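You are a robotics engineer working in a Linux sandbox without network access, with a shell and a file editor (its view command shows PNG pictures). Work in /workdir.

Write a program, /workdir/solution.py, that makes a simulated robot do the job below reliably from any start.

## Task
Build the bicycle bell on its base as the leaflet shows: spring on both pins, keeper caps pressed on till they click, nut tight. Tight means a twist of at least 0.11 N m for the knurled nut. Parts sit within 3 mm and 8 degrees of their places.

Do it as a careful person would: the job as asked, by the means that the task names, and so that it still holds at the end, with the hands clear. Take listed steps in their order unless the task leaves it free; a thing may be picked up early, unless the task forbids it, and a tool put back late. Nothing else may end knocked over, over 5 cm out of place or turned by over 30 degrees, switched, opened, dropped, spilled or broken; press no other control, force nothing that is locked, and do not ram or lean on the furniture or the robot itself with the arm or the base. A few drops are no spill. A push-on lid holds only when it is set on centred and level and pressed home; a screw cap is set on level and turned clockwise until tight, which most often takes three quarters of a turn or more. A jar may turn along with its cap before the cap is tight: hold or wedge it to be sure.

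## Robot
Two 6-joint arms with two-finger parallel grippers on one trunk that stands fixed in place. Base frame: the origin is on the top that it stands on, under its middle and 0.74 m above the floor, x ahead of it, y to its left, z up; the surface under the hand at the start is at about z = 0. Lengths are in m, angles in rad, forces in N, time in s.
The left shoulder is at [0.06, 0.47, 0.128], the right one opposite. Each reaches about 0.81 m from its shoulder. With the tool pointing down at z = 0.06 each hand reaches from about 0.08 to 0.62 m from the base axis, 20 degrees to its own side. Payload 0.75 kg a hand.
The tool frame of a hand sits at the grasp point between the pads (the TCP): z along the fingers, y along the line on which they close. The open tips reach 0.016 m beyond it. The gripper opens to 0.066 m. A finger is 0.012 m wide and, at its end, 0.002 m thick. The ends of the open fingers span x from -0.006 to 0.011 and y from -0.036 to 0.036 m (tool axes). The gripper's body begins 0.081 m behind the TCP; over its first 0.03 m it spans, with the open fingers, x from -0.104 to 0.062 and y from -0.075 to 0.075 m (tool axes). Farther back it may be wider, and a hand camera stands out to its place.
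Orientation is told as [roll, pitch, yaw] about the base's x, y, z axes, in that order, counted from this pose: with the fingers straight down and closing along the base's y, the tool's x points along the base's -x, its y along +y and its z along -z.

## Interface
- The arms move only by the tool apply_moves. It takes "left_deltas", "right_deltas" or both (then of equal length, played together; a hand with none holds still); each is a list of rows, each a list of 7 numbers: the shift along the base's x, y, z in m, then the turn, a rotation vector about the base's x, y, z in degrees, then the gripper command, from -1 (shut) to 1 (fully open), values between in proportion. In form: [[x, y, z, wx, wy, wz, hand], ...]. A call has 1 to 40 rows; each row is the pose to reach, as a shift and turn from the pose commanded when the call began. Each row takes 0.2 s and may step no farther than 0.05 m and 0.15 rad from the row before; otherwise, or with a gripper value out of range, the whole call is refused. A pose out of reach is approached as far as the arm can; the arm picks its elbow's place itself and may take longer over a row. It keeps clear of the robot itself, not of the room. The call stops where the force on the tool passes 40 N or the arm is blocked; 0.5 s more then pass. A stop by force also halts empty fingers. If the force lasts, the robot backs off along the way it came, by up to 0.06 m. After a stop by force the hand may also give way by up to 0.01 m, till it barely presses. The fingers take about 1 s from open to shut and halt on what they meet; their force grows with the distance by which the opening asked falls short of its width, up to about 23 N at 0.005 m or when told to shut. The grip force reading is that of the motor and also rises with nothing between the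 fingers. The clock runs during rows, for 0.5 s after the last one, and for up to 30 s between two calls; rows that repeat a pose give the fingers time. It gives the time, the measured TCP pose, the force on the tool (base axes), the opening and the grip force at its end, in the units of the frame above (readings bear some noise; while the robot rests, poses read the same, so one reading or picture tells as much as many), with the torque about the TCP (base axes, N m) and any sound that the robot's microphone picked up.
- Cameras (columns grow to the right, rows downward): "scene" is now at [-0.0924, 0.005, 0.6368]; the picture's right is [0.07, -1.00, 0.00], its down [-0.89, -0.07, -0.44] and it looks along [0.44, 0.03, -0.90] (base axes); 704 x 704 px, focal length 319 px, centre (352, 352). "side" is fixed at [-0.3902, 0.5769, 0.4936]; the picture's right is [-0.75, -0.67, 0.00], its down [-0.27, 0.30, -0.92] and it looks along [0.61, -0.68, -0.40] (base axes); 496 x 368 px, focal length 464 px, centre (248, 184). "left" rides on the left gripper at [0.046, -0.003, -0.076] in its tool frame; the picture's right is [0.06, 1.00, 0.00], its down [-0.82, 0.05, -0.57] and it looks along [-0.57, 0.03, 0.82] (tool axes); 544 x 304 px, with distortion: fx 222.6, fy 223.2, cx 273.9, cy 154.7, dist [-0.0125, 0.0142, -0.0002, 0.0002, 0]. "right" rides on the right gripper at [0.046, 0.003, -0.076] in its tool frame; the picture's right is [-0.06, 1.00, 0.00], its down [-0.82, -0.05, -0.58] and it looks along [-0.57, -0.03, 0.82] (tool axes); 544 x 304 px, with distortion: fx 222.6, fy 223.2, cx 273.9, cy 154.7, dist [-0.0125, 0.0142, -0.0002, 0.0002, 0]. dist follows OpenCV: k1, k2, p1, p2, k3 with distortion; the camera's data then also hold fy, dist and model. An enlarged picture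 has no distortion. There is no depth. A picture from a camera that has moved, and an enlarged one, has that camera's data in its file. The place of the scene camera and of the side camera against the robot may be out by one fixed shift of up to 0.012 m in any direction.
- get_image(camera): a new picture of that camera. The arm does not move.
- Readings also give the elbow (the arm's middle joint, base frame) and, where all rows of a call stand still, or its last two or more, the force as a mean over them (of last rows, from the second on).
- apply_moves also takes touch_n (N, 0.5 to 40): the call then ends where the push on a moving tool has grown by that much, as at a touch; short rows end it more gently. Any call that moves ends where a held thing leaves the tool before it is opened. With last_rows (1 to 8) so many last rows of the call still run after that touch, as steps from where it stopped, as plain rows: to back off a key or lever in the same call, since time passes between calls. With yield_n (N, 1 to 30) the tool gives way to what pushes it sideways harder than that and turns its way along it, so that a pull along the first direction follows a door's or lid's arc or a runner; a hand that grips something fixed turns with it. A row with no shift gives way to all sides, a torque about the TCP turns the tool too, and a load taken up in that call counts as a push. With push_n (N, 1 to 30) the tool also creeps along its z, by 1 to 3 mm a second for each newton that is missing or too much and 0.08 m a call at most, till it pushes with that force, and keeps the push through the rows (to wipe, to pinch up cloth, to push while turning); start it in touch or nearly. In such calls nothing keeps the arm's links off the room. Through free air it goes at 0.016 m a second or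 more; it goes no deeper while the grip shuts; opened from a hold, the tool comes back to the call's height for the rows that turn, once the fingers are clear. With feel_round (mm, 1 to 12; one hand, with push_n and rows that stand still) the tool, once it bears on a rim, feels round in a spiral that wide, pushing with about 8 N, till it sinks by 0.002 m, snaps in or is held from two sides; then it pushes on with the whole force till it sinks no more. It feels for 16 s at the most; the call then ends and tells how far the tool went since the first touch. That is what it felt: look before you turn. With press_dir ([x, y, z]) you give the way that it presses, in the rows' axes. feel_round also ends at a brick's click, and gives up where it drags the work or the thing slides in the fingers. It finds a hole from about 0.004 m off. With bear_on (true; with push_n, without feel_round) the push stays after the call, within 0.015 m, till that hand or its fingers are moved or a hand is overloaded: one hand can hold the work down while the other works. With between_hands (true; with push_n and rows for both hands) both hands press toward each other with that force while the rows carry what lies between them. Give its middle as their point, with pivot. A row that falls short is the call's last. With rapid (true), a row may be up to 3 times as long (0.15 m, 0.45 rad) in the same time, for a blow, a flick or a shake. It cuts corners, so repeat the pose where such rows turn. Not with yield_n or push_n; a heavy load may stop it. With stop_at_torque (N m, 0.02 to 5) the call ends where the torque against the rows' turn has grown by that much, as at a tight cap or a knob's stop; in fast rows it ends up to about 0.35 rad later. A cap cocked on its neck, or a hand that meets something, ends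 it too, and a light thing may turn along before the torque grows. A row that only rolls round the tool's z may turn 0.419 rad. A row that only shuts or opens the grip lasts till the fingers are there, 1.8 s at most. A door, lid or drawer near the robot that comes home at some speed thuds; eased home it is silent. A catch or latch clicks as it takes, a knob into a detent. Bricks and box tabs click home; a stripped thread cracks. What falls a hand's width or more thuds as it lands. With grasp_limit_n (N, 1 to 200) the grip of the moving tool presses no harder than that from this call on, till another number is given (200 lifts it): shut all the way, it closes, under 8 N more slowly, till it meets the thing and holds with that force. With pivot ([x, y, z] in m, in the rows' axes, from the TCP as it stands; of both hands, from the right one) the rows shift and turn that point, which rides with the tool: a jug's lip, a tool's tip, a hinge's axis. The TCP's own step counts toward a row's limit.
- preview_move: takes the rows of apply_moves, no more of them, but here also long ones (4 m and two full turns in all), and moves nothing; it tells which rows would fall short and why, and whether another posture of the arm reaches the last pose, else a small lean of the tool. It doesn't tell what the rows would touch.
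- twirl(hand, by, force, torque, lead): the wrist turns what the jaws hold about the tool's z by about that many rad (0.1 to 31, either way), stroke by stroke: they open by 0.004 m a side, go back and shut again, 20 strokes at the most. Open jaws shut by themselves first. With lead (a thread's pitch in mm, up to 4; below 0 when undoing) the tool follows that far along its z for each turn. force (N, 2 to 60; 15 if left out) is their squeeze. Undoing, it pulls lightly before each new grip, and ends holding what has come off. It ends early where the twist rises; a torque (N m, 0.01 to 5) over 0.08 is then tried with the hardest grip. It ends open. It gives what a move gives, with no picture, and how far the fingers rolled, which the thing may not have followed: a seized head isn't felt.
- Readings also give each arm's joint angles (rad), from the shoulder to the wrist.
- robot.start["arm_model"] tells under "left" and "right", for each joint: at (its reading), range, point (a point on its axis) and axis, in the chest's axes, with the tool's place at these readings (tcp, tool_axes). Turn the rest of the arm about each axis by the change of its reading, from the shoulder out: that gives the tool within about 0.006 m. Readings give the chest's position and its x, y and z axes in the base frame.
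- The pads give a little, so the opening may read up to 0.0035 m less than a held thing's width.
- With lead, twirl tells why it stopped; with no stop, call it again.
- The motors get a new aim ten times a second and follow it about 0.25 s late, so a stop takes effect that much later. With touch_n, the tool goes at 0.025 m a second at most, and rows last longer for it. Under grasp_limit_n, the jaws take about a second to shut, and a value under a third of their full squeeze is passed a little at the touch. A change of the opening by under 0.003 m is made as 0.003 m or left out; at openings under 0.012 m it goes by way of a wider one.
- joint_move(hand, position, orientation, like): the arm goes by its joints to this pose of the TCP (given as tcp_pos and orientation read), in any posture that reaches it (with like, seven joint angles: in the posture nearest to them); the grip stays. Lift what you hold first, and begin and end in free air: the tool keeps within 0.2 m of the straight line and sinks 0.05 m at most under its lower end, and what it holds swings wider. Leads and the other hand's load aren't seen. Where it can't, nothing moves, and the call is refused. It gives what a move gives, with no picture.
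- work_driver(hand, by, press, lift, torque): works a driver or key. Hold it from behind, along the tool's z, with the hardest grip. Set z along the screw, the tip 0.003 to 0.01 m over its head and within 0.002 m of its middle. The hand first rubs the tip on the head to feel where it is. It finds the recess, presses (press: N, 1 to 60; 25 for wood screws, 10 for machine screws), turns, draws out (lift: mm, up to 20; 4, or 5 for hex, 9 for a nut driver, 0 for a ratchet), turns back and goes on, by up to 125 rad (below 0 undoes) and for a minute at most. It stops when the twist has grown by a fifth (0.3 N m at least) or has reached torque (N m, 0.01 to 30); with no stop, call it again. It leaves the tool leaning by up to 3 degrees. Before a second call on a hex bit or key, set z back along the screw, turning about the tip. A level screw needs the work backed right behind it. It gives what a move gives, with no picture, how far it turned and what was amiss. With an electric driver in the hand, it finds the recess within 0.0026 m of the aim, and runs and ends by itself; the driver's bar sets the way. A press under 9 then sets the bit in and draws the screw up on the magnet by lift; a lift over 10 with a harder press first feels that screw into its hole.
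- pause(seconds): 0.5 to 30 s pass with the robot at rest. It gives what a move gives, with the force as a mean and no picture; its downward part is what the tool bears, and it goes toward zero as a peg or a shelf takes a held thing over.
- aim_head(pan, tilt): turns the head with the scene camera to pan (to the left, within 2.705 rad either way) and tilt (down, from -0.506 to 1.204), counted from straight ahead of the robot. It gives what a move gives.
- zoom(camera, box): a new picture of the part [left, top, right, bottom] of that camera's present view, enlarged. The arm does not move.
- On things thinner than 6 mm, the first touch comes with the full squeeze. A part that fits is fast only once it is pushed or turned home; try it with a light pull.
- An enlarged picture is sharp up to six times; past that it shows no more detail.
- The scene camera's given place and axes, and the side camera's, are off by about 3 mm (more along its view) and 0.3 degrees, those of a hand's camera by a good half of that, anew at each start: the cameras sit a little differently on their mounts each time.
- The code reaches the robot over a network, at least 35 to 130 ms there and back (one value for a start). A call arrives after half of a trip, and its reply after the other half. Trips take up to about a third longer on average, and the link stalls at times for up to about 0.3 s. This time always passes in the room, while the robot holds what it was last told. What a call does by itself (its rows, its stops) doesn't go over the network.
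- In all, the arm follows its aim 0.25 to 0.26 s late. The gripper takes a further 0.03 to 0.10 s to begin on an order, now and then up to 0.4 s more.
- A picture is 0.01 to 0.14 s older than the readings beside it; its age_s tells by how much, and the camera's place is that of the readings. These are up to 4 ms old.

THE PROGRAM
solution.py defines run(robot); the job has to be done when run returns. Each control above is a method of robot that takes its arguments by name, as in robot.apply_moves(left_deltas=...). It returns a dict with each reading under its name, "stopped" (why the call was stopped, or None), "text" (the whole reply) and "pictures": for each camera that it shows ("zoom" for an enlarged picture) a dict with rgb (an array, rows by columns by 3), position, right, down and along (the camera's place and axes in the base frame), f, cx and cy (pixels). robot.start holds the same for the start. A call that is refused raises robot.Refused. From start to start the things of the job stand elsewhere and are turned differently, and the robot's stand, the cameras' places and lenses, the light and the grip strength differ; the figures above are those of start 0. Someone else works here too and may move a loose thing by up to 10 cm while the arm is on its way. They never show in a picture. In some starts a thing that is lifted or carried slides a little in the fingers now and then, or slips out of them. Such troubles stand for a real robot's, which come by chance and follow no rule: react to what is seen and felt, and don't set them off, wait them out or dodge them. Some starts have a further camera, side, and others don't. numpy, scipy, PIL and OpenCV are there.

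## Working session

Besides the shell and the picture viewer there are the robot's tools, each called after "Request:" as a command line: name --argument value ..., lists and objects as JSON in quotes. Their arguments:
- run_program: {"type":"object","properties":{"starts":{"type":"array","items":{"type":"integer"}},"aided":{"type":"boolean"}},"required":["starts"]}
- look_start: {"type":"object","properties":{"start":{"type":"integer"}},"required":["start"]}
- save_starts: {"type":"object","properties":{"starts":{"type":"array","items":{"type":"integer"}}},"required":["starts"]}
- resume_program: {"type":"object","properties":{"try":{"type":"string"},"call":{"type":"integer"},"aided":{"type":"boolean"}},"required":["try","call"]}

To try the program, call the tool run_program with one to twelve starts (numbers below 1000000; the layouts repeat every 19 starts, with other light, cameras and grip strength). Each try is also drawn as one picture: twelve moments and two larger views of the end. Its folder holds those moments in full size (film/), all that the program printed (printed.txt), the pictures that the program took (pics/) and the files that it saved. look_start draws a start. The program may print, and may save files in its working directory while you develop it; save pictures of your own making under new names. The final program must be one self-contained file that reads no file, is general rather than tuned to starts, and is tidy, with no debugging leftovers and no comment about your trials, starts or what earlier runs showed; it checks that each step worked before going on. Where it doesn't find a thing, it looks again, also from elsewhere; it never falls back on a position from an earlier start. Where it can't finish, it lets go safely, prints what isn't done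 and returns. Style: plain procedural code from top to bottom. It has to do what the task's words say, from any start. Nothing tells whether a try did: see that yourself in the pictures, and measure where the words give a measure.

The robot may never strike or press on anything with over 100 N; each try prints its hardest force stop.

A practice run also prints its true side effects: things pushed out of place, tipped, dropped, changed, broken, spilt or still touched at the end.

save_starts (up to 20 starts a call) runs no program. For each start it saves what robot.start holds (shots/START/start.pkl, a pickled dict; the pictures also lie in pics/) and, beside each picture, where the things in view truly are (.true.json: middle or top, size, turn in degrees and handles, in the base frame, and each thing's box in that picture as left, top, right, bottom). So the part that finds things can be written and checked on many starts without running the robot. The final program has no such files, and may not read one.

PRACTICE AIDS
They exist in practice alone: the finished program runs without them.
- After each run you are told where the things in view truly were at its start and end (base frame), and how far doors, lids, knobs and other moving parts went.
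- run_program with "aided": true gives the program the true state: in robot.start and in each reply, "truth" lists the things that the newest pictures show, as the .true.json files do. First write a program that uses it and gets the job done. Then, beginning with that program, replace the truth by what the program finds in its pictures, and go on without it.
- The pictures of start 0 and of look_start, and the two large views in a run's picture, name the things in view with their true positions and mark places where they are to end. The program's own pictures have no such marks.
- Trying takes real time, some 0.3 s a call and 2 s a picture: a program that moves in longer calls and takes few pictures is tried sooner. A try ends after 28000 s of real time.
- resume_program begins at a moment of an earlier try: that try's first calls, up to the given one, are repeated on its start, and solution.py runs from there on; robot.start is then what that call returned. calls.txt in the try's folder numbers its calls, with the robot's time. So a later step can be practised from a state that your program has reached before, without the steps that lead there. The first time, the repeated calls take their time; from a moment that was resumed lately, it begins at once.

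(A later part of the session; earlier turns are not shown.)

```bash
cd /workdir; cat src/00_head.py src/10_geom.py src/20_shapes.py
```

```text
import itertools
import math

import cv2
import numpy as np
from scipy.spatial import ConvexHull
from scipy.spatial.transform import Rotation

MM = 0.001

# ---------------------------------------------------------------- poses

def turn(vector):
    """Rotation matrix of a rotation vector."""
    return cv2.Rodrigues(np.asarray(vector, float))[0]


def turn_of(matrix):
    """Rotation vector of a rotation matrix."""
    return Rotation.from_matrix(matrix[:3, :3]).as_rotvec()


def pose(position=(0, 0, 0), rotation=None):
    result = np.eye(4)
    result[:3, 3] = position
    if rotation is not None:
        result[:3, :3] = rotation
    return result


def spun(x=0.0, y=0.0, z=0.0):
    """Pose that only turns, by a rotation vector in degrees."""
    return pose(rotation=turn(np.radians([x, y, z])))


def inverse(frame):
    return pose(-frame[:3, :3].T @ frame[:3, 3], frame[:3, :3].T)


def carry(frame, points):
    return np.asarray(points) @ frame[:3, :3].T + frame[:3, 3]


def shifted(frame, shift):
    return pose(frame[:3, 3] + shift, frame[:3, :3])


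def nudged(frame, step):
    """The frame shifted and turned about its own origin, in the outer axes."""
    return pose(frame[:3, 3] + step[:3], turn(step[3:]) @ frame[:3, :3])


def gap(start, end):
    """The step with which nudged() takes start to end."""
    return np.r_[end[:3, 3] - start[:3, 3], turn_of(end[:3, :3] @ start[:3, :3].T)]


def norm(vector):
    return float(np.linalg.norm(vector))


def unit(vectors):
    return vectors / (np.linalg.norm(vectors, axis=-1, keepdims=True) + 1e-12)


def lean_of(frame):
    """Angle in degrees between the frame's z and straight up."""
    return math.degrees(math.acos(np.clip(frame[2, 2], -1, 1)))


def yaw_of(frame):
    return math.degrees(math.atan2(frame[1, 0] - frame[0, 1], frame[0, 0] + frame[1, 1]))


def wrapped(angle, period=360.0):
    return (angle + period / 2) % period - period / 2


# ---------------------------------------------------------------- shapes
# A shape holds points on its sharp edges (with tangents), cones and smooth hulls whose
# outlines depend on the view, and convex solids for hiding and collision. Sizes are given in mm.

def new_shape(step=0.6):
    return dict(step=step, points=[], tangents=[], probes=[], cones=[], hulls=[], solids=[])


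def add_edge(shape, points, tangents, probes):
    shape["points"].append(points * MM)
    shape["tangents"].append(unit(tangents))
    shape["probes"].append(probes * MM)


def add_solid(shape, corners):
    corners = np.asarray(corners, float) * MM
    hull, middle = ConvexHull(corners), corners.mean(0)
    radius = np.linalg.norm(corners - middle, axis=1).max()
    spacing = np.clip(radius / 10, 1.2 * MM, 10 * MM)
    skin = np.concatenate([np.linspace(corners[a], corners[b], int(norm(corners[a] - corners[b]) / spacing) + 2)
                           for face in hull.simplices for a, b in zip(face, np.roll(face, 1))])
    skin = skin[np.unique(np.round(skin / spacing), axis=0, return_index=True)[1]]
    shape["solids"].append(dict(planes=np.unique(hull.equations.round(7), axis=0), corners=corners, skin=skin,
                                middle=middle, radius=radius))


def round_points(x, y, radius, z, count, start=0.0, end=360.0):
    angles = np.radians(start + (end - start) * (np.arange(count) + 0.5) / count)
    return np.c_[x + radius * np.cos(angles), y + radius * np.sin(angles), np.full(count, z)]


def add_circle(shape, x, y, radius, z, side=0, start=0.0, end=360.0):
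    """A round edge; side is +1 for an upper edge, -1 for a lower one and 0 for a bore's mouth."""
    count = max(12, int(math.radians(end - start) * round(radius) / shape["step"]))
    points = round_points(x, y, radius, z, count, start, end)
    outward = unit(points - [x, y, z])
    probes = points + 0.2 * (outward - [0, 0, side]) if side else points + [0, 0, 1e3]
    add_edge(shape, points, np.cross([0, 0, 1], outward), probes)


def add_line(shape, start, end, probe=(0, 0, 1e3)):
    start, end = np.asarray(start, float), np.asarray(end, float)
    count = max(1, int(round(norm(end - start)) / shape["step"]))
    points = start + (end - start) * ((np.arange(count) + 0.5) / count)[:, None]
    add_edge(shape, points, np.tile(end - start, (count, 1)), points + probe)


def add_lathe(shape, x, y, profile):
    """A turned body; the profile lists (radius, height) from the bottom up."""
    for index, (radius, z) in enumerate(profile):
        rises = index + 1 < len(profile) and profile[index + 1][1] > z
        add_circle(shape, x, y, radius, z, -1 if rises else 1)
        if rises:
            upper, top = profile[index + 1]
            shape["cones"].append((np.eye(3), *np.array([x, y, radius, z, upper, top]) * MM))
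            add_solid(shape, np.r_[round_points(x, y, radius, z, 16), round_points(x, y, upper, top, 16)])


def add_tube(shape, radius, start, end, z):
    """A cylinder that lies along x."""
    axes = np.array([[0, 1, 0], [0, 0, 1], [1, 0, 0]], float)
    shape["cones"].append((axes, *np.array([0, z, radius, start, radius, end]) * MM))
    add_solid(shape, np.r_[round_points(0, z, radius, start, 12), round_points(0, z, radius, end, 12)] @ axes)


def add_prism(shape, outline, bottom, top, solid=True, posts=True):
    """An upright prism over a counter-clockwise outline."""
    outline = np.asarray(outline, float)
    for here, there in zip(outline, np.roll(outline, -1, 0)):
        outward = 0.2 * unit(np.array([there[1] - here[1], here[0] - there[0]]))
        add_line(shape, [*here, top], [*there, top], [*outward, -0.2])
        add_line(shape, [*here, bottom], [*there, bottom], [*outward, 0.2])
        if posts:
            add_line(shape, [*here, bottom], [*here, top], [*outward, 0])
    if solid:
        add_solid(shape, [[*corner, z] for corner in outline for z in (bottom, top)])


def add_smooth(shape, profile):
    """A smooth convex turned body, of which only the outline shows."""
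    shape["hulls"].append(np.concatenate([round_points(0, 0, r, z, 120) for r, z in profile]) * MM)
    add_solid(shape, np.concatenate([round_points(0, 0, r - 0.2, z, 16) for r, z in profile[::2]]))


def bar(angle, near, far, half, half_far=None):
    """Outline of a bar that points away from the origin at an angle in degrees."""
    half_far = half if half_far is None else half_far
    corners = np.array([[near, -half], [far, -half_far], [far, half_far], [near, half]])
    return corners @ spun(z=angle)[:2, :2].T


def box(left, right, front, back):
    return [[left, front], [right, front], [right, back], [left, back]]


def teeth(count, root, tip, phase, foot=0.33, crest=0.12):
    offsets = np.array([-foot, -crest, crest, foot])
    angles = ((np.arange(count)[:, None] + offsets) * 2 * np.pi / count).ravel() + math.radians(phase)
    return np.tile([root, tip, tip, root], count)[:, None] * np.c_[np.cos(angles), np.sin(angles)]


def depth_in(solid, points):
    """How deep each point lies in the solid; negative outside."""
    return -(points @ solid["planes"][:, :3].T + solid["planes"][:, 3]).max(1)


def finish(shape):
    """Joins the edge lists and drops the edges that a neighbouring solid makes flush."""
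    points, tangents, probes = (np.concatenate(shape[key]) for key in ("points", "tangents", "probes"))
    keep = np.ones(len(points), bool)
    for solid in shape["solids"]:
        keep &= depth_in(solid, probes) < 0
    shape.update(points=points[keep], tangents=tangents[keep], probes=None)
    return shape


def hidden(shape, frame, eye, points, slack=0.0):
    """Which of the points the shape at this frame hides from the eye."""
    local = inverse(frame)
    eye, points = carry(local, eye), carry(local, points)
    rays = unit(eye - points)
    points = points + 0.3 * MM * rays
    result = np.zeros(len(points), bool)
    for solid in shape["solids"]:
        apart = np.linalg.norm(np.cross(solid["middle"] - points, rays), axis=1)
        near = np.flatnonzero((apart < solid["radius"] + slack) & ~result)
        if len(near):
            normals = solid["planes"][:, :3].T
            outside = points[near] @ normals + solid["planes"][:, 3] + 0.04 * MM - slack
            rates = rays[near] @ normals
            reach = -outside / np.where(np.abs(rates) < 1e-9, 1e-9, rates)
            enters = np.where(rates < -1e-9, reach, 0).max(1).clip(0)
            leaves = np.where(rates >= -1e-9, reach, np.inf).min(1)
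            result[near] = enters < leaves
    return result


def outlines(shape, eye):
    """Points and tangents of all edges and outlines for an eye in the shape's own frame."""
    points, tangents = [shape["points"]], [shape["tangents"]]
    for axes, x, y, r0, z0, r1, z1 in shape["cones"]:
        ex, ey, ez = axes @ eye
        cosine = (r0 + (r1 - r0) * (ez - z0) / (z1 - z0)) / max(math.hypot(ex - x, ey - y), 1e-9)
        if abs(cosine) < 0.98:
            count = max(1, int(round((z1 - z0) / MM) / shape["step"]))
            for sign in (-1, 1):
                angle = math.atan2(ey - y, ex - x) + sign * math.acos(cosine)
                c, s = math.cos(angle), math.sin(angle)
                low, high = np.array([[x + r0 * c, y + r0 * s, z0], [x + r1 * c, y + r1 * s, z1]]) @ axes
                points.append(low + (high - low) * ((np.arange(count) + 0.5) / count)[:, None])
                tangents.append(np.tile(unit(high - low), (count, 1)))
    for cloud in shape["hulls"]:
        along = unit(cloud.mean(0) - eye)
        first = unit(np.cross(along, [0.31, 0.95, 0.02]))
        angles = np.linspace(0, 2 * np.pi, 120, endpoint=False)[:, None]
        ways = np.cos(angles) * first + np.sin(angles) * np.cross(along, first)
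        flat = (cloud - eye) / ((cloud - eye) @ along)[:, None]
        points.append(cloud[(flat @ ways.T).argmax(0)])
        tangents.append(np.cross(along, ways))
    return np.concatenate(points), np.concatenate(tangents)

# The bell's frame: origin in the middle of the dish's floor, x toward the stand's blue block.
DISH_HEIGHT = 78 * MM
POST_HEIGHT = 52 * MM
LEVER_PIN, GEAR_PIN, SPRING_PIN = (-23.0, -2.0), (0.0, 20.5), (17.0, -20.0)
PIN_ON_LEVER = (7.2, -15.4)


def add_pin(shape, x, y, radius, bottom, top):
    add_lathe(shape, x, y, [(radius, bottom), (radius, top - 1.5), (radius / 2, top)])


def with_bore(shape, radius):
    """Finishes a part with a blind bore in its underside, which tells which way up it lies."""
    bore = new_shape(0.4)
    add_circle(bore, 0, 0, radius, 0)
    add_circle(shape, 0, 0, radius, 0)
    return dict(finish(shape), bore=dict(finish(bore), solids=shape["solids"]))


def add_dish(shape):
    add_lathe(shape, 0, 0, [(37, -3), (37, 0)])
    start, end = 230.0, 545.0
    for radius, z in ((37, 4), (35.5, 4), (35.5, 0)):
        add_circle(shape, 0, 0, radius, z, 0, start, end)
    angles = np.linspace(start, end, 19)
    for first, second in zip(angles, angles[1:]):
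        feet = [bar(angle, 0, radius, 0)[1] for angle in (first, second) for radius in (35.95, 37.3)]
        add_solid(shape, [[*foot, z] for foot in feet for z in (-0.5, 4)])
    for angle in (start, end):
        inner, outer = bar(angle, 35.5, 37, 0)[:2]
        add_line(shape, [*inner, 4], [*outer, 4])
        add_line(shape, [*outer, 0], [*outer, 4])
    add_lathe(shape, 0, 0, [(4.5, 0), (4.5, 32.3), (4.0, 33)])
    add_lathe(shape, 0, 0, [(2.5, 33), (2.5, 50.7), (1.5, 51.9)])
    add_pin(shape, *LEVER_PIN, 2.0, 0, 9.2)
    add_pin(shape, *GEAR_PIN, 2.0, 0, 9.2)
    add_lathe(shape, *SPRING_PIN, [(3.6, 0), (3.6, 2.6)])
    add_pin(shape, *SPRING_PIN, 1.5, 2.6, 8.5)


def dish_shape():
    shape = new_shape(0.9)
    add_dish(shape)
    return finish(shape)


def stand_shape():
    shape = new_shape(1.5)
    add_dish(shape)
    add_tube(shape, 11, -42, 80, -16)
    add_prism(shape, box(51, 73, -17, 17), -72, -1)
    add_prism(shape, box(23, 101, -44, 44), -78, -72)
    shape["solids"][-1]["flat"] = True
    for x, y in box(30, 94, -37, 37):
        add_lathe(shape, x, y, [(4.3, -72), (4.3, -71.5)])
    return finish(shape)


def lever_shape():
    shape = new_shape(0.6)
    add_lathe(shape, 0, 0, [(6, 0), (6, 8.5)])
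    add_circle(shape, 0, 0, 2.2, 8.5)
    for angle, length in ((228.0, 35.2), (295.1, 17.0)):
        outline = bar(angle, 0, length, 3.85)
        add_prism(shape, outline, 0, 2.5, posts=False)
        add_lathe(shape, *outline[1:3].mean(0), [(3.85, 0), (3.85, 2.5)])
    add_pin(shape, *PIN_ON_LEVER, 1.5, 2.5, 8.5)
    add_prism(shape, bar(54.1, 3, 26.8, 0.8, 6.7), 0, 2.5, posts=False)
    add_prism(shape, bar(228.0, 31.7, 48.6, 2.4), 1.0, 16)
    return finish(shape)


def spring_shape():
    shape = new_shape(0.4)
    for x in (-16.6, 16.6):
        add_circle(shape, x, 0, 3.3, 0.4)
        add_circle(shape, x, 0, 2.25, 0.4)
        add_solid(shape, np.r_[round_points(x, 0, 3.3, -0.4, 12), round_points(x, 0, 3.3, 0.4, 12)])
    add_tube(shape, 2.8, -11, 11, 0)
    return finish(shape)


def gear_shape():
    shape = new_shape(0.5)
    add_prism(shape, teeth(22, 11.3, 13.0, 0, 0.4, 0.13), 4.0, 8.5, solid=False, posts=False)
    add_circle(shape, 0, 0, 2.2, 8.5)
    add_solid(shape, np.r_[round_points(0, 0, 12, 4.3, 22), round_points(0, 0, 12, 8.5, 22)])
    add_solid(shape, np.r_[round_points(0, 0, 5, 0, 12), round_points(0, 0, 5, 4.3, 12)])
    add_circle(shape, 0, 0, 2.2, 0)
    return finish(shape)


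def rotor_shape():
    shape = new_shape(0.6)
    add_solid(shape, np.r_[round_points(0, 0, 7.3, 0, 12), round_points(0, 0, 7.3, 9, 12)])
    add_lathe(shape, 0, 0, [(7, 9), (7, 26)])
    add_circle(shape, 0, 0, 4.8, 26)
    add_prism(shape, bar(0, -21, 21, 4), 10.5, 13.5, posts=False)
    for x in (-21, 21):
        add_lathe(shape, x, 0, [(7.5, 10.5), (7.5, 13.5)])
        add_lathe(shape, x, 0, [(2.7, 13.5), (2.7, 17.5)])
        add_pin(shape, x, 0, 2.0, 17.5, 23)
    return finish(shape)


def ring_shape():
    shape = new_shape(0.5)
    add_lathe(shape, 0, 0, [(9, 0.3), (9, 2.7), (8.7, 3)])
    add_circle(shape, 0, 0, 3.5, 3)
    return finish(shape)


def cap_shape():
    shape = new_shape(0.4)
    add_lathe(shape, 0, 0, [(6, 0), (6, 7), (5, 8)])
    return with_bore(shape, 2.2)


def dome_shape():
    shape = new_shape(0.8)
    add_smooth(shape, [(40, 0)] + [(40 * math.cos(a), 3 + 23 * math.sin(a))
                                   for a in np.radians([0, 10, 20, 30, 40, 50, 60, 73])])
    add_lathe(shape, 0, 0, [(12, 25), (12, 34), (11, 35)])
    add_circle(shape, 0, 0, 2.8, 35)
    return finish(shape)


def nut_shape():
    shape = new_shape(0.5)
    add_lathe(shape, 0, 0, [(8, 0), (8, 9)])
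    add_smooth(shape, [(7.4 * math.cos(a), 9 + 4.8 * math.sin(a)) for a in np.radians([0, 15, 30, 45, 60, 75, 88])])
    return with_bore(shape, 2.6)


def finger_corners(opening, side, back):
    """The corners of a finger's cross-section so many mm behind its tip, in the grip frame."""
    inner, outer = opening / MM / 2 + 0.1 * back, opening / MM / 2 + 1.75 + 0.42 * back
    near, far = 4.92 + 0.21 * back, -4.92 - 0.37 * back
    return np.array([[x, side * y, -back] for x, y in ((near, inner), (near, outer), (far, outer), (far, inner))])


def fingers_shape(opening):
    """Both fingers in the grip frame: the tool's axes, with the origin midway between the tips."""
    shape = new_shape(0.7)
    for side in (-1, 1):
        tip, middle = finger_corners(opening, side, 0), finger_corners(opening, side, 26)
        for index in range(4):
            add_line(shape, tip[index], tip[index - 1])
            add_line(shape, tip[index], middle[index])
        add_solid(shape, np.r_[tip, finger_corners(opening, side, 70)])
    return finish(shape)



BOARD_TOP = 14 * MM


def board_shape(pegs, marks):
    """A board with its pegs (x, y, radius, top) and the four places that stand out on it."""
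    shape = new_shape(3.0)
    add_prism(shape, box(-105, 105, -95, 95), 0, BOARD_TOP / MM, posts=False)
    shape["solids"][-1]["flat"] = True
    for x, y, radius, top in pegs:
        add_lathe(shape, x, y, [(radius, BOARD_TOP / MM), (radius, top)])
    shape["marks"] = np.array(marks) * MM
    return finish(shape)


def gear_board_shape():
    rests = [(x, 45, 2.0, 22) for x in range(38, 63, 4)]
    pegs = [(-40, 45, 8.5, 23), (-57, 26, 4.5, 23), (-55, -50, 8, 23), (35, -50, 9, 19), (35, -50, 4, 32)]
    return board_shape(pegs + rests, [(-50, 34), (50, 45), (-55, -50), (35, -50)])


def dome_board_shape():
    pegs = [(-70, -55, 7.5, 23), (-15, -55, 7.5, 23), (35, -55, 5, 20), (80, -55, 5, 20)]
    return board_shape(pegs, [peg[:2] for peg in pegs])


def leaflet_shape():
    """A wedge, with the origin in the middle of its front foot and x pointing into it."""
    shape = new_shape(10)
    add_line(shape, [0, -210, 1], [0, 210, 1])
    add_solid(shape, [[x, y, z] for x, z in ((0, 0), (195, 0), (195, 270), (180, 270)) for y in (-210, 210)])
    return finish(shape)


def new_part(kind, shape, colour, width, band, floor, entry, period=0.0, **more):
    """A part and its way of being held (all in mm).

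    The fingers close on the width around the height band, with their tips no lower than floor.
    Its bore meets the pin at the height entry above its seat. It looks the same after a turn by period,
    which is 0 if it is round. Its seat lies on its host, or else in the dish; rest is its place on a board."""
    corners = np.concatenate([solid["corners"] for solid in shape["solids"]])
    middle = (corners.min(0) + corners.max(0)) / 2
    return {"kind": kind, "name": kind, "shape": shape, "colour": colour, "width": width * MM, "band": band * MM,
            "floor": floor * MM, "entry": entry * MM, "period": period, "corners": corners, "middle": middle,
            "radius": np.linalg.norm(corners - middle, axis=1).max(),
            "host": None, "rest": None, "frame": None, "built": False, **more}


def parts_in_order():
    """The parts in the order of the leaflet."""
    lever = new_part("lever", lever_shape(), "red", 12, 6.3, 3.4, 9.2, 360, seat=(*LEVER_PIN, 0), rest=(0, -40, 45, 23))
    spring = new_part("spring", spring_shape(), "grey", 5.6, 0, -2.3, 5.6, 180, host=lever, rest=(0, 50, 45, 25))
    gear = new_part("gear", gear_shape(), "grey", 25.5, 6.3, 3.6, 9.2, 360 / 22, seat=(*GEAR_PIN, 0), rest=(0, -55, -50, 23))
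    rotor = new_part("rotor", rotor_shape(), "blue", 14, 21, 15.5, 52, 180, seat=(0, 0, 0))
    rings = [new_part("ring", ring_shape(), "grey", 18, 1.5, -1.5, 9.5, name=name + " ring", host=rotor,
                      seat=(x, 0, 13.5), rest=(1, peg, -55, 23)) for name, x, peg in (("first", -21, -70), ("second", 21, -15))]
    caps = [new_part("cap", cap_shape(), "grey", 12, 4.5, 1.5, 5.5, name=name + " cap", host=rotor,
                     seat=(x, 0, 17.5), rest=(1, peg, -55, 20)) for name, x, peg in (("first", -21, 35), ("second", 21, 80))]
    dome = new_part("dome", dome_shape(), "gold", 24, 30.5, 27, 19, seat=(0, 0, 8))
    nut = new_part("nut", nut_shape(), "grey", 16, 5, 1.5, 9, host=dome, seat=(0, 0, 35))
    return [lever, spring, gear, rotor, *rings, *caps, dome, nut]
```

```bash
cd /workdir; cat src/30_fit.py src/40_arm.py
```

```text
# ---------------------------------------------------------------- fitting shapes to pictures

def prepared(picture):
    """Adds the camera's pose and the colour gradients to a picture."""
    axes = np.array([picture["right"], picture["down"], picture["along"]]).T
    view = dict(picture, frame=pose(picture["position"], Rotation.from_matrix(axes).as_matrix()))
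    smooth = cv2.GaussianBlur(picture["rgb"].astype(np.float32), (0, 0), 0.9)
    gain = 1.0 / (cv2.blur(smooth.mean(2), (9, 9)) + 60.0)[..., None]
    view["smooth"] = smooth
    view["gx"] = cv2.Sobel(smooth, cv2.CV_32F, 1, 0, scale=0.125) * gain
    view["gy"] = cv2.Sobel(smooth, cv2.CV_32F, 0, 1, scale=0.125) * gain
    view["grain"] = max(0.003, float(np.median(np.sqrt((view["gx"][::3, ::3] ** 2).sum(2)))))
    return view


def project(view, points):
    local = carry(inverse(view["frame"]), points)
    return local[..., :2] / local[..., 2:].clip(1e-3) * view["f"] + [view["cx"], view["cy"]] - 0.5


def sight(view, pixels):
    """Directions of the lines of sight through pixels."""
    flat = (np.asarray(pixels, float) + 0.5 - [view["cx"], view["cy"]]) / view["f"]
    return unit(np.concatenate([flat, np.ones_like(flat[..., :1])], -1) @ view["frame"][:3, :3].T)


def at_height(view, pixels, height):
    rays, eye = sight(view, pixels), view["frame"][:3, 3]
    return eye + rays * (height - eye[2]) / rays[..., 2:]


def seen_edges(shape, frame, view, covers=(), border=2):
    """The shape's edge points that show in a view: their numbers, places, pixels and normals."""
    eye = view["frame"][:3, 3]
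    points, tangents = outlines(shape, carry(inverse(frame), eye))
    points, tangents = carry(frame, points), tangents @ frame[:3, :3].T
    pixels = project(view, points)
    ways = project(view, points + 0.1 * MM * tangents) - pixels
    height, width = view["rgb"].shape[:2]
    lengths = np.linalg.norm(ways, axis=1) * np.linalg.norm(points - eye, axis=1) / (0.1 * MM * view["f"])
    keep = np.flatnonzero((pixels > border).all(1) & (pixels < [width - 1 - border, height - 1 - border]).all(1)
                          & (lengths > 0.3))
    keep = keep[~hidden(shape, frame, eye, points[keep])]
    for cover, place, slack in covers:
        keep = keep[~hidden(cover, place, eye, points[keep], slack)]
    return keep, points[keep], pixels[keep], unit(ways[keep]) @ [[0, 1], [-1, 0]]


def edge_peaks(view, pixels, normals, reach):
    """Offsets and strengths (0 to 1) of the picture's edges along each normal."""
    steps = np.arange(-reach - 1, reach + 2, dtype=np.float32)
    ways = normals @ [[0, -1], [1, 0]]
    spots = (pixels[:, None] + steps[None, :, None] * normals[:, None]).astype(np.float32)
    gx = gy = 0
    for slide in (-1.5, 0.0, 1.5):
        grid = spots + (slide * ways[:, None]).astype(np.float32)
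        gx = gx + cv2.remap(view["gx"], grid, None, cv2.INTER_LINEAR) / 3
        gy = gy + cv2.remap(view["gy"], grid, None, cv2.INTER_LINEAR) / 3
    across = np.linalg.norm(gx * normals[:, None, :1] + gy * normals[:, None, 1:], axis=2)
    along = np.linalg.norm(gx * ways[:, None, :1] + gy * ways[:, None, 1:], axis=2)
    before, here, after = across[:, :-2], across[:, 1:-1], across[:, 2:]
    offsets = steps[1:-1] + 0.5 * (before - after) / np.minimum(before - 2 * here + after, -1e-9)
    excess = (here - 2.0 * along[:, 1:-1] - view["grain"]).clip(0)
    peaks = (here > before) & (here >= after)
    return np.where(peaks, offsets, 0), peaks * excess / (excess + 0.012)


def edge_slopes(view, origin, points, normals):
    """How each edge moves along its normal, in pixels, when the shape is nudged."""
    local = carry(inverse(view["frame"]), points)
    slopes = np.c_[normals, -(normals * local[:, :2]).sum(1) / local[:, 2]] * view["f"] / local[:, 2:]
    slopes = slopes @ view["frame"][:3, :3].T
    return np.c_[slopes, np.cross(points - origin, slopes)]


def spread(across, up, tilt, yaw):
    """Covariance of a pose from spreads in mm and degrees."""
    return np.diag(np.r_[np.array([across, across, up]) * MM, np.radians([tilt, tilt, yaw])] ** 2)


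def refine(shape, frame, views, prior, covariance, covers=(), widths=(4.0, 2.0, 1.0, 0.7)):
    """Pulls the shape's edges onto the pictures' edges. Gives the frame, the match and its covariance."""
    stiffness = np.linalg.inv(covariance)
    match, hessian = 0.0, stiffness
    for width in widths:
        found = []
        for view in views:
            _, points, pixels, normals = seen_edges(shape, frame, view, covers)
            if len(points):
                found.append((edge_slopes(view, frame[:3, 3], points, normals),
                              *edge_peaks(view, pixels, normals, int(2.5 * width + 1.5))))
        if sum(len(item[0]) for item in found) < 12:
            return frame, 0.0, covariance
        slopes, offsets, strengths = (np.concatenate(items) for items in zip(*found))
        step, off_prior = np.zeros(6), gap(prior, frame)
        for _ in range(5):
            misses = offsets - (slopes @ step)[:, None]
            pulls = strengths * np.exp(-0.5 * (misses / width) ** 2)
            totals = pulls.sum(1)
            aims = (pulls * offsets).sum(1) / (totals + 1e-9)
            weights = totals / (totals + 0.3) * min(0.5, 100 / len(slopes)) / width ** 2
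            hessian = slopes.T @ (weights[:, None] * slopes) + stiffness
            step = np.linalg.solve(hessian, slopes.T @ (weights * aims) - stiffness @ off_prior)
        match = float(pulls.max(1).mean())
        frame = nudged(frame, step)
    return frame, match, np.linalg.inv(hessian)


def edge_maps(view):
    """For each of twelve directions, how strong an edge lies near each pixel."""
    if "maps" not in view:
        gx, gy = view["gx"], view["gy"]
        xx, xy, yy = (gx * gx).sum(2), (gx * gy).sum(2), (gy * gy).sum(2)
        view["maps"] = []
        for angle in np.arange(12) * np.pi / 12:
            c, s = math.cos(angle), math.sin(angle)
            across = (c * c * xx + 2 * c * s * xy + s * s * yy).clip(0)
            excess = (np.sqrt(across) - 1.5 * np.sqrt((xx + yy - across).clip(0)) - 1.5 * view["grain"]).clip(0)
            near = cv2.GaussianBlur(cv2.dilate(excess / (excess + 0.015), np.ones((3, 3), np.uint8)), (0, 0), 1.0)
            view["maps"].append(near - 0.6 * cv2.blur(near, (21, 21)))
    return view["maps"]


def slide(shape, frame, view, reach, covers=(), count=1):
    """Slides the shape's edges over the picture, up to reach pixels. Gives the best scores and pixel shifts."""
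    _, _, pixels, normals = seen_edges(shape, frame, view, covers, border=-reach // 2)
    if len(pixels) < 12:
        return []
    chosen = np.linspace(0, len(pixels) - 1, min(len(pixels), 300)).astype(int)
    bins = np.round(np.arctan2(normals[chosen, 1], normals[chosen, 0]) * 12 / np.pi).astype(int) % 12
    maps, (height, width) = edge_maps(view), view["rgb"].shape[:2]
    scores = np.zeros((2 * reach + 1, 2 * reach + 1), np.float32)
    for (u, v), index in zip(np.round(pixels[chosen]).astype(int) - reach, bins):
        left, top = max(u, 0), max(v, 0)
        right, bottom = min(u + 2 * reach + 1, width), min(v + 2 * reach + 1, height)
        if right > left and bottom > top:
            scores[top - v:bottom - v, left - u:right - u] += maps[index][top:bottom, left:right]
    best = []
    for _ in range(count):
        _, score, _, spot = cv2.minMaxLoc(scores)
        best.append((score / len(chosen), np.array(spot) - reach))
        cv2.circle(scores, spot, 6, -1e3, -1)
    return best


def moved_in_view(frame, view, shift, covariance):
    """The likeliest shift of the frame that moves its image by so many pixels."""
    origin = frame[:3, 3]
    start, eye = project(view, origin), view["frame"][:3, 3]
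    ray = sight(view, start + shift)
    stiffness = np.linalg.inv(covariance[:3, :3])
    return shifted(frame, eye + ray * (ray @ stiffness @ (origin - eye)) / (ray @ stiffness @ ray) - origin)


def fits_near(shape, guesses, views, covariance, reach, covers=(), tries=3):
    """The likeliest fits near the guessed frames, searched within reach (m) in the first view."""
    view, starts = views[0], []
    for guess in guesses:
        pixels = int(np.clip(reach * view["f"] / norm(guess[:3, 3] - view["frame"][:3, 3]), 3, 200))
        for score, shift in slide(shape, guess, view, pixels, covers, 2):
            starts.append((score, moved_in_view(guess, view, shift, covariance)))
    starts.sort(key=lambda item: -item[0])
    return [refine(shape, start, views, start, covariance, covers)
            for score, start in starts[:tries] if score >= 0.6 * starts[0][0]] or [(guesses[0], 0.0, covariance)]


def locate(*arguments):
    """The best of those fits: its frame, its match and its covariance."""
    return max(fits_near(*arguments), key=lambda item: item[1])


# ---------------------------------------------------------------- moving the arms
# Friction and gravity keep the tool some millimetres off its command. The offset is steady while
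# the tool goes down, so exact places are reached from above, and each hand learns its offset on the way.

JOINTS = [0, 1, 3, 4, 5, 6]
DOWN = np.diag([-1.0, 1.0, -1.0])
UP = np.array([0.0, 0.0, 1.0])
FULL_OPENING = 0.066
WAIST_PLAY = 0.0028


def new_hand(robot, name):
    model = robot.start["arm_model"][name]
    at, points = np.array(model["at"])[JOINTS], np.array(model["point"])[JOINTS]
    upper = points[2] - points[1]
    side = 1 if name == "left" else -1
    hand = dict(
        robot=robot, name=name, side=side, grip=1.0, held=None, parked=False,
        shoulder=points[1] + robot.start["chest position"], sense=np.sign(model["axis"][0][2]),
        links=(norm(upper), norm(points[4] - points[2]), norm(model["tcp"] - points[4])),
        bend=math.atan2(np.cross(model["axis"][1], UP) @ upper, upper[2]) - at[1],
        limits=np.array(model["range"])[JOINTS],
        lead=np.zeros(6), lean=np.eye(3), offset=np.zeros(3), tips=np.array([0, 0, 0.016]))
    take_readings(hand, robot.start)
    hand["command"] = hand["read"].copy()
    return hand


def arm_pose(hand, angles):
    """The tool's pose, the elbow and the wrist at these joint angles."""
    upper, fore, tool = hand["links"]
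    waist = turn([0, 0, hand["sense"] * angles[0]])
    elbow = hand["shoulder"] + upper * (waist @ turn([0, angles[1] + hand["bend"], 0]))[:, 2]
    axes = waist @ turn([0, angles[1] + angles[2], 0])
    wrist = elbow + fore * axes[:, 2]
    axes = axes @ turn([0, 0, hand["sense"] * angles[3]]) @ turn([0, angles[4], 0]) @ turn([0, 0, hand["sense"] * angles[5]])
    return pose(wrist + tool * axes[:, 2], axes), elbow, wrist


def arm_angles(hand, frame):
    """Joint angles for a tool pose; out of reach, the arm is stretched toward it."""
    upper, fore, tool = hand["links"]
    x, y, z = frame[:3, 3] - tool * frame[:3, 2] - hand["shoulder"]
    fold = math.acos(min(1.0, (x * x + y * y + z * z - upper ** 2 - fore ** 2) / (2 * upper * fore)))
    lift = math.atan2(math.hypot(x, y), z) - math.atan2(fore * math.sin(fold), upper + fore * math.cos(fold))
    waist = math.atan2(y, x)
    rest = (turn([0, 0, waist]) @ turn([0, lift + fold, 0])).T @ frame[:3, :3]
    return np.array([hand["sense"] * waist, lift - hand["bend"], fold + hand["bend"],
                     hand["sense"] * math.atan2(rest[1, 2], rest[0, 2]), math.acos(np.clip(rest[2, 2], -1, 1)),
                     hand["sense"] * math.atan2(rest[2, 1], -rest[2, 0])])


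def strain(hand, angles):
    """How awkward a posture is: 0 when easy, infinite where the arm cannot work."""
    spare = np.minimum(angles - hand["limits"][:, 0], hand["limits"][:, 1] - angles).min()
    if spare < 0.05 or angles[2] < 0.6 or angles[4] < 0.4 or abs(angles[3]) > 1.5:
        return math.inf
    return 4 * max(0, 1.05 - angles[2]) + 4 * max(0, 0.25 - spare) + 2 * max(0, 0.8 - angles[4]) + 0.3 * abs(angles[3])


def take_readings(hand, reply):
    name = hand["name"]
    hand["read"] = pose(reply[name + "_tcp_pos"],
                        Rotation.from_euler("xyz", reply[name + "_orientation"]).as_matrix() @ DOWN)
    hand["opening"] = reply[name + "_gripper_width"]
    hand["reply"] = reply


def true_tool(hand):
    """The tool's pose, corrected by what the hand's camera has shown."""
    return pose(hand["read"][:3, 3] + hand["offset"], hand["lean"] @ hand["read"][:3, :3])


def grip_frame(hand):
    """The tool's axes, with the origin midway between the fingertips."""
    return true_tool(hand) @ pose(hand["tips"])


def as_read(hand, frame):
    """The tool pose that the readings show when the fingertips are at this frame."""
    tool = frame @ pose(-hand["tips"])
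    return pose(tool[:3, 3] - hand["offset"], hand["lean"].T @ tool[:3, :3])


def send(hand, commands, **options):
    """Plays commanded tool poses, with as many rows between them as the step limits need."""
    poses, last = [], hand["command"]
    for command in commands:
        step = gap(last, command)
        count = max(1, math.ceil(norm(step[:3]) / 0.045), math.ceil(norm(step[3:]) / 0.14))
        poses += [nudged(last, step * (index + 1) / count) for index in range(count)]
        last = command
    hand["parked"] = False
    while poses:
        steps = np.array([gap(hand["command"], item) for item in poses[:40]])
        count = len(steps) if np.linalg.norm(steps[:, 3:], axis=1).max() < 2.8 else 19
        rows = np.c_[steps[:count, :3], np.degrees(steps[:count, 3:]), np.full(count, hand["grip"])]
        reply = hand["robot"].apply_moves(**{hand["name"] + "_deltas": rows.tolist()}, **options)
        hand["command"], poses = poses[count - 1], poses[count:]
        take_readings(hand, reply)
        if reply["stopped"] or "out of reach" in reply["text"]:
            hand["command"] = nudged(hand["read"], hand["lead"])
            return False
    return True


def set_opening(hand, opening, **options):
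    hand["grip"] = float(np.clip(2 * opening / FULL_OPENING - 1, -1, 1))
    send(hand, [hand["command"]], **options)


def glide(hand, frame, pace=0.02):
    """Moves the fingertips straight to a frame, by at most pace (m) a row."""
    start = hand["command"]
    step = gap(start, nudged(as_read(hand, frame), hand["lead"]))
    count = max(1, math.ceil(norm(step[:3]) / pace))
    return send(hand, [nudged(start, step * min(1, (index + 1) / count)) for index in range(count + 1)])


def sink(hand, frame, point=np.zeros(3), back=UP, last=2.0 * MM):
    """Brings the fingertips to a frame from the direction back, in shrinking steps, steering by the readings.

    Gives how far a point of the grip frame ends beside its place, and how far short of it."""
    goal = carry(frame, point)
    radius = (goal - hand["shoulder"]) * [1, 1, 0]
    across = unit(np.cross(UP, radius))
    # A stretched arm sinks by more than it is told for as long as its shoulder sticks.
    swing = arm_angles(hand, shifted(hand["read"], MM * UP))[1] - arm_angles(hand, hand["read"])[1]
    excess = float(np.clip(1 + norm(radius) * swing / MM, 1, 3))
    play, level, stalls = np.zeros(3), None, 0
    for _ in range(30):
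        here = grip_frame(hand)
        miss, askew = goal - carry(here, point), gap(here, frame)[3:]
        height = -miss @ back
        miss = miss + height * back
        stalls = stalls + 1 if level is not None and level - height < 0.3 * MM / excess else 0
        if height < 0.4 * last or stalls > 7:
            break
        step = (height if height < 1.4 * last else max(last, 0.35 * height)) / excess
        gain = 1.0 if level is None else 0.7 if height > 8 * MM else 0.5
        if height < 8 * MM or norm(askew) < 0.006:
            askew = np.zeros(3)
        elif level is not None:
            askew = 0.8 * askew
        slack = across * WAIST_PLAY * norm(radius) * np.clip(miss @ across / (0.8 * MM), -1, 1)
        shift = gain * miss - step * back + slack - play - np.cross(askew, here[:3, :3] @ (hand["tips"] + point))
        play, level = slack, height
        if not send(hand, [nudged(hand["command"], np.r_[shift, askew])] * (2 if norm(shift) > 4 * MM else 1)):
            break
        hand["lead"] = np.clip(gap(hand["read"], shifted(hand["command"], -play)), -0.06, 0.06)
        trace('   sink %.1f' % (step * 1e3), (goal - carry(grip_frame(hand), point)) * 1e3, np.degrees(gap(grip_frame(hand), frame)[3:]))
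    miss = goal - carry(grip_frame(hand), point)
    return norm(miss - (miss @ back) * back), -miss @ back
```

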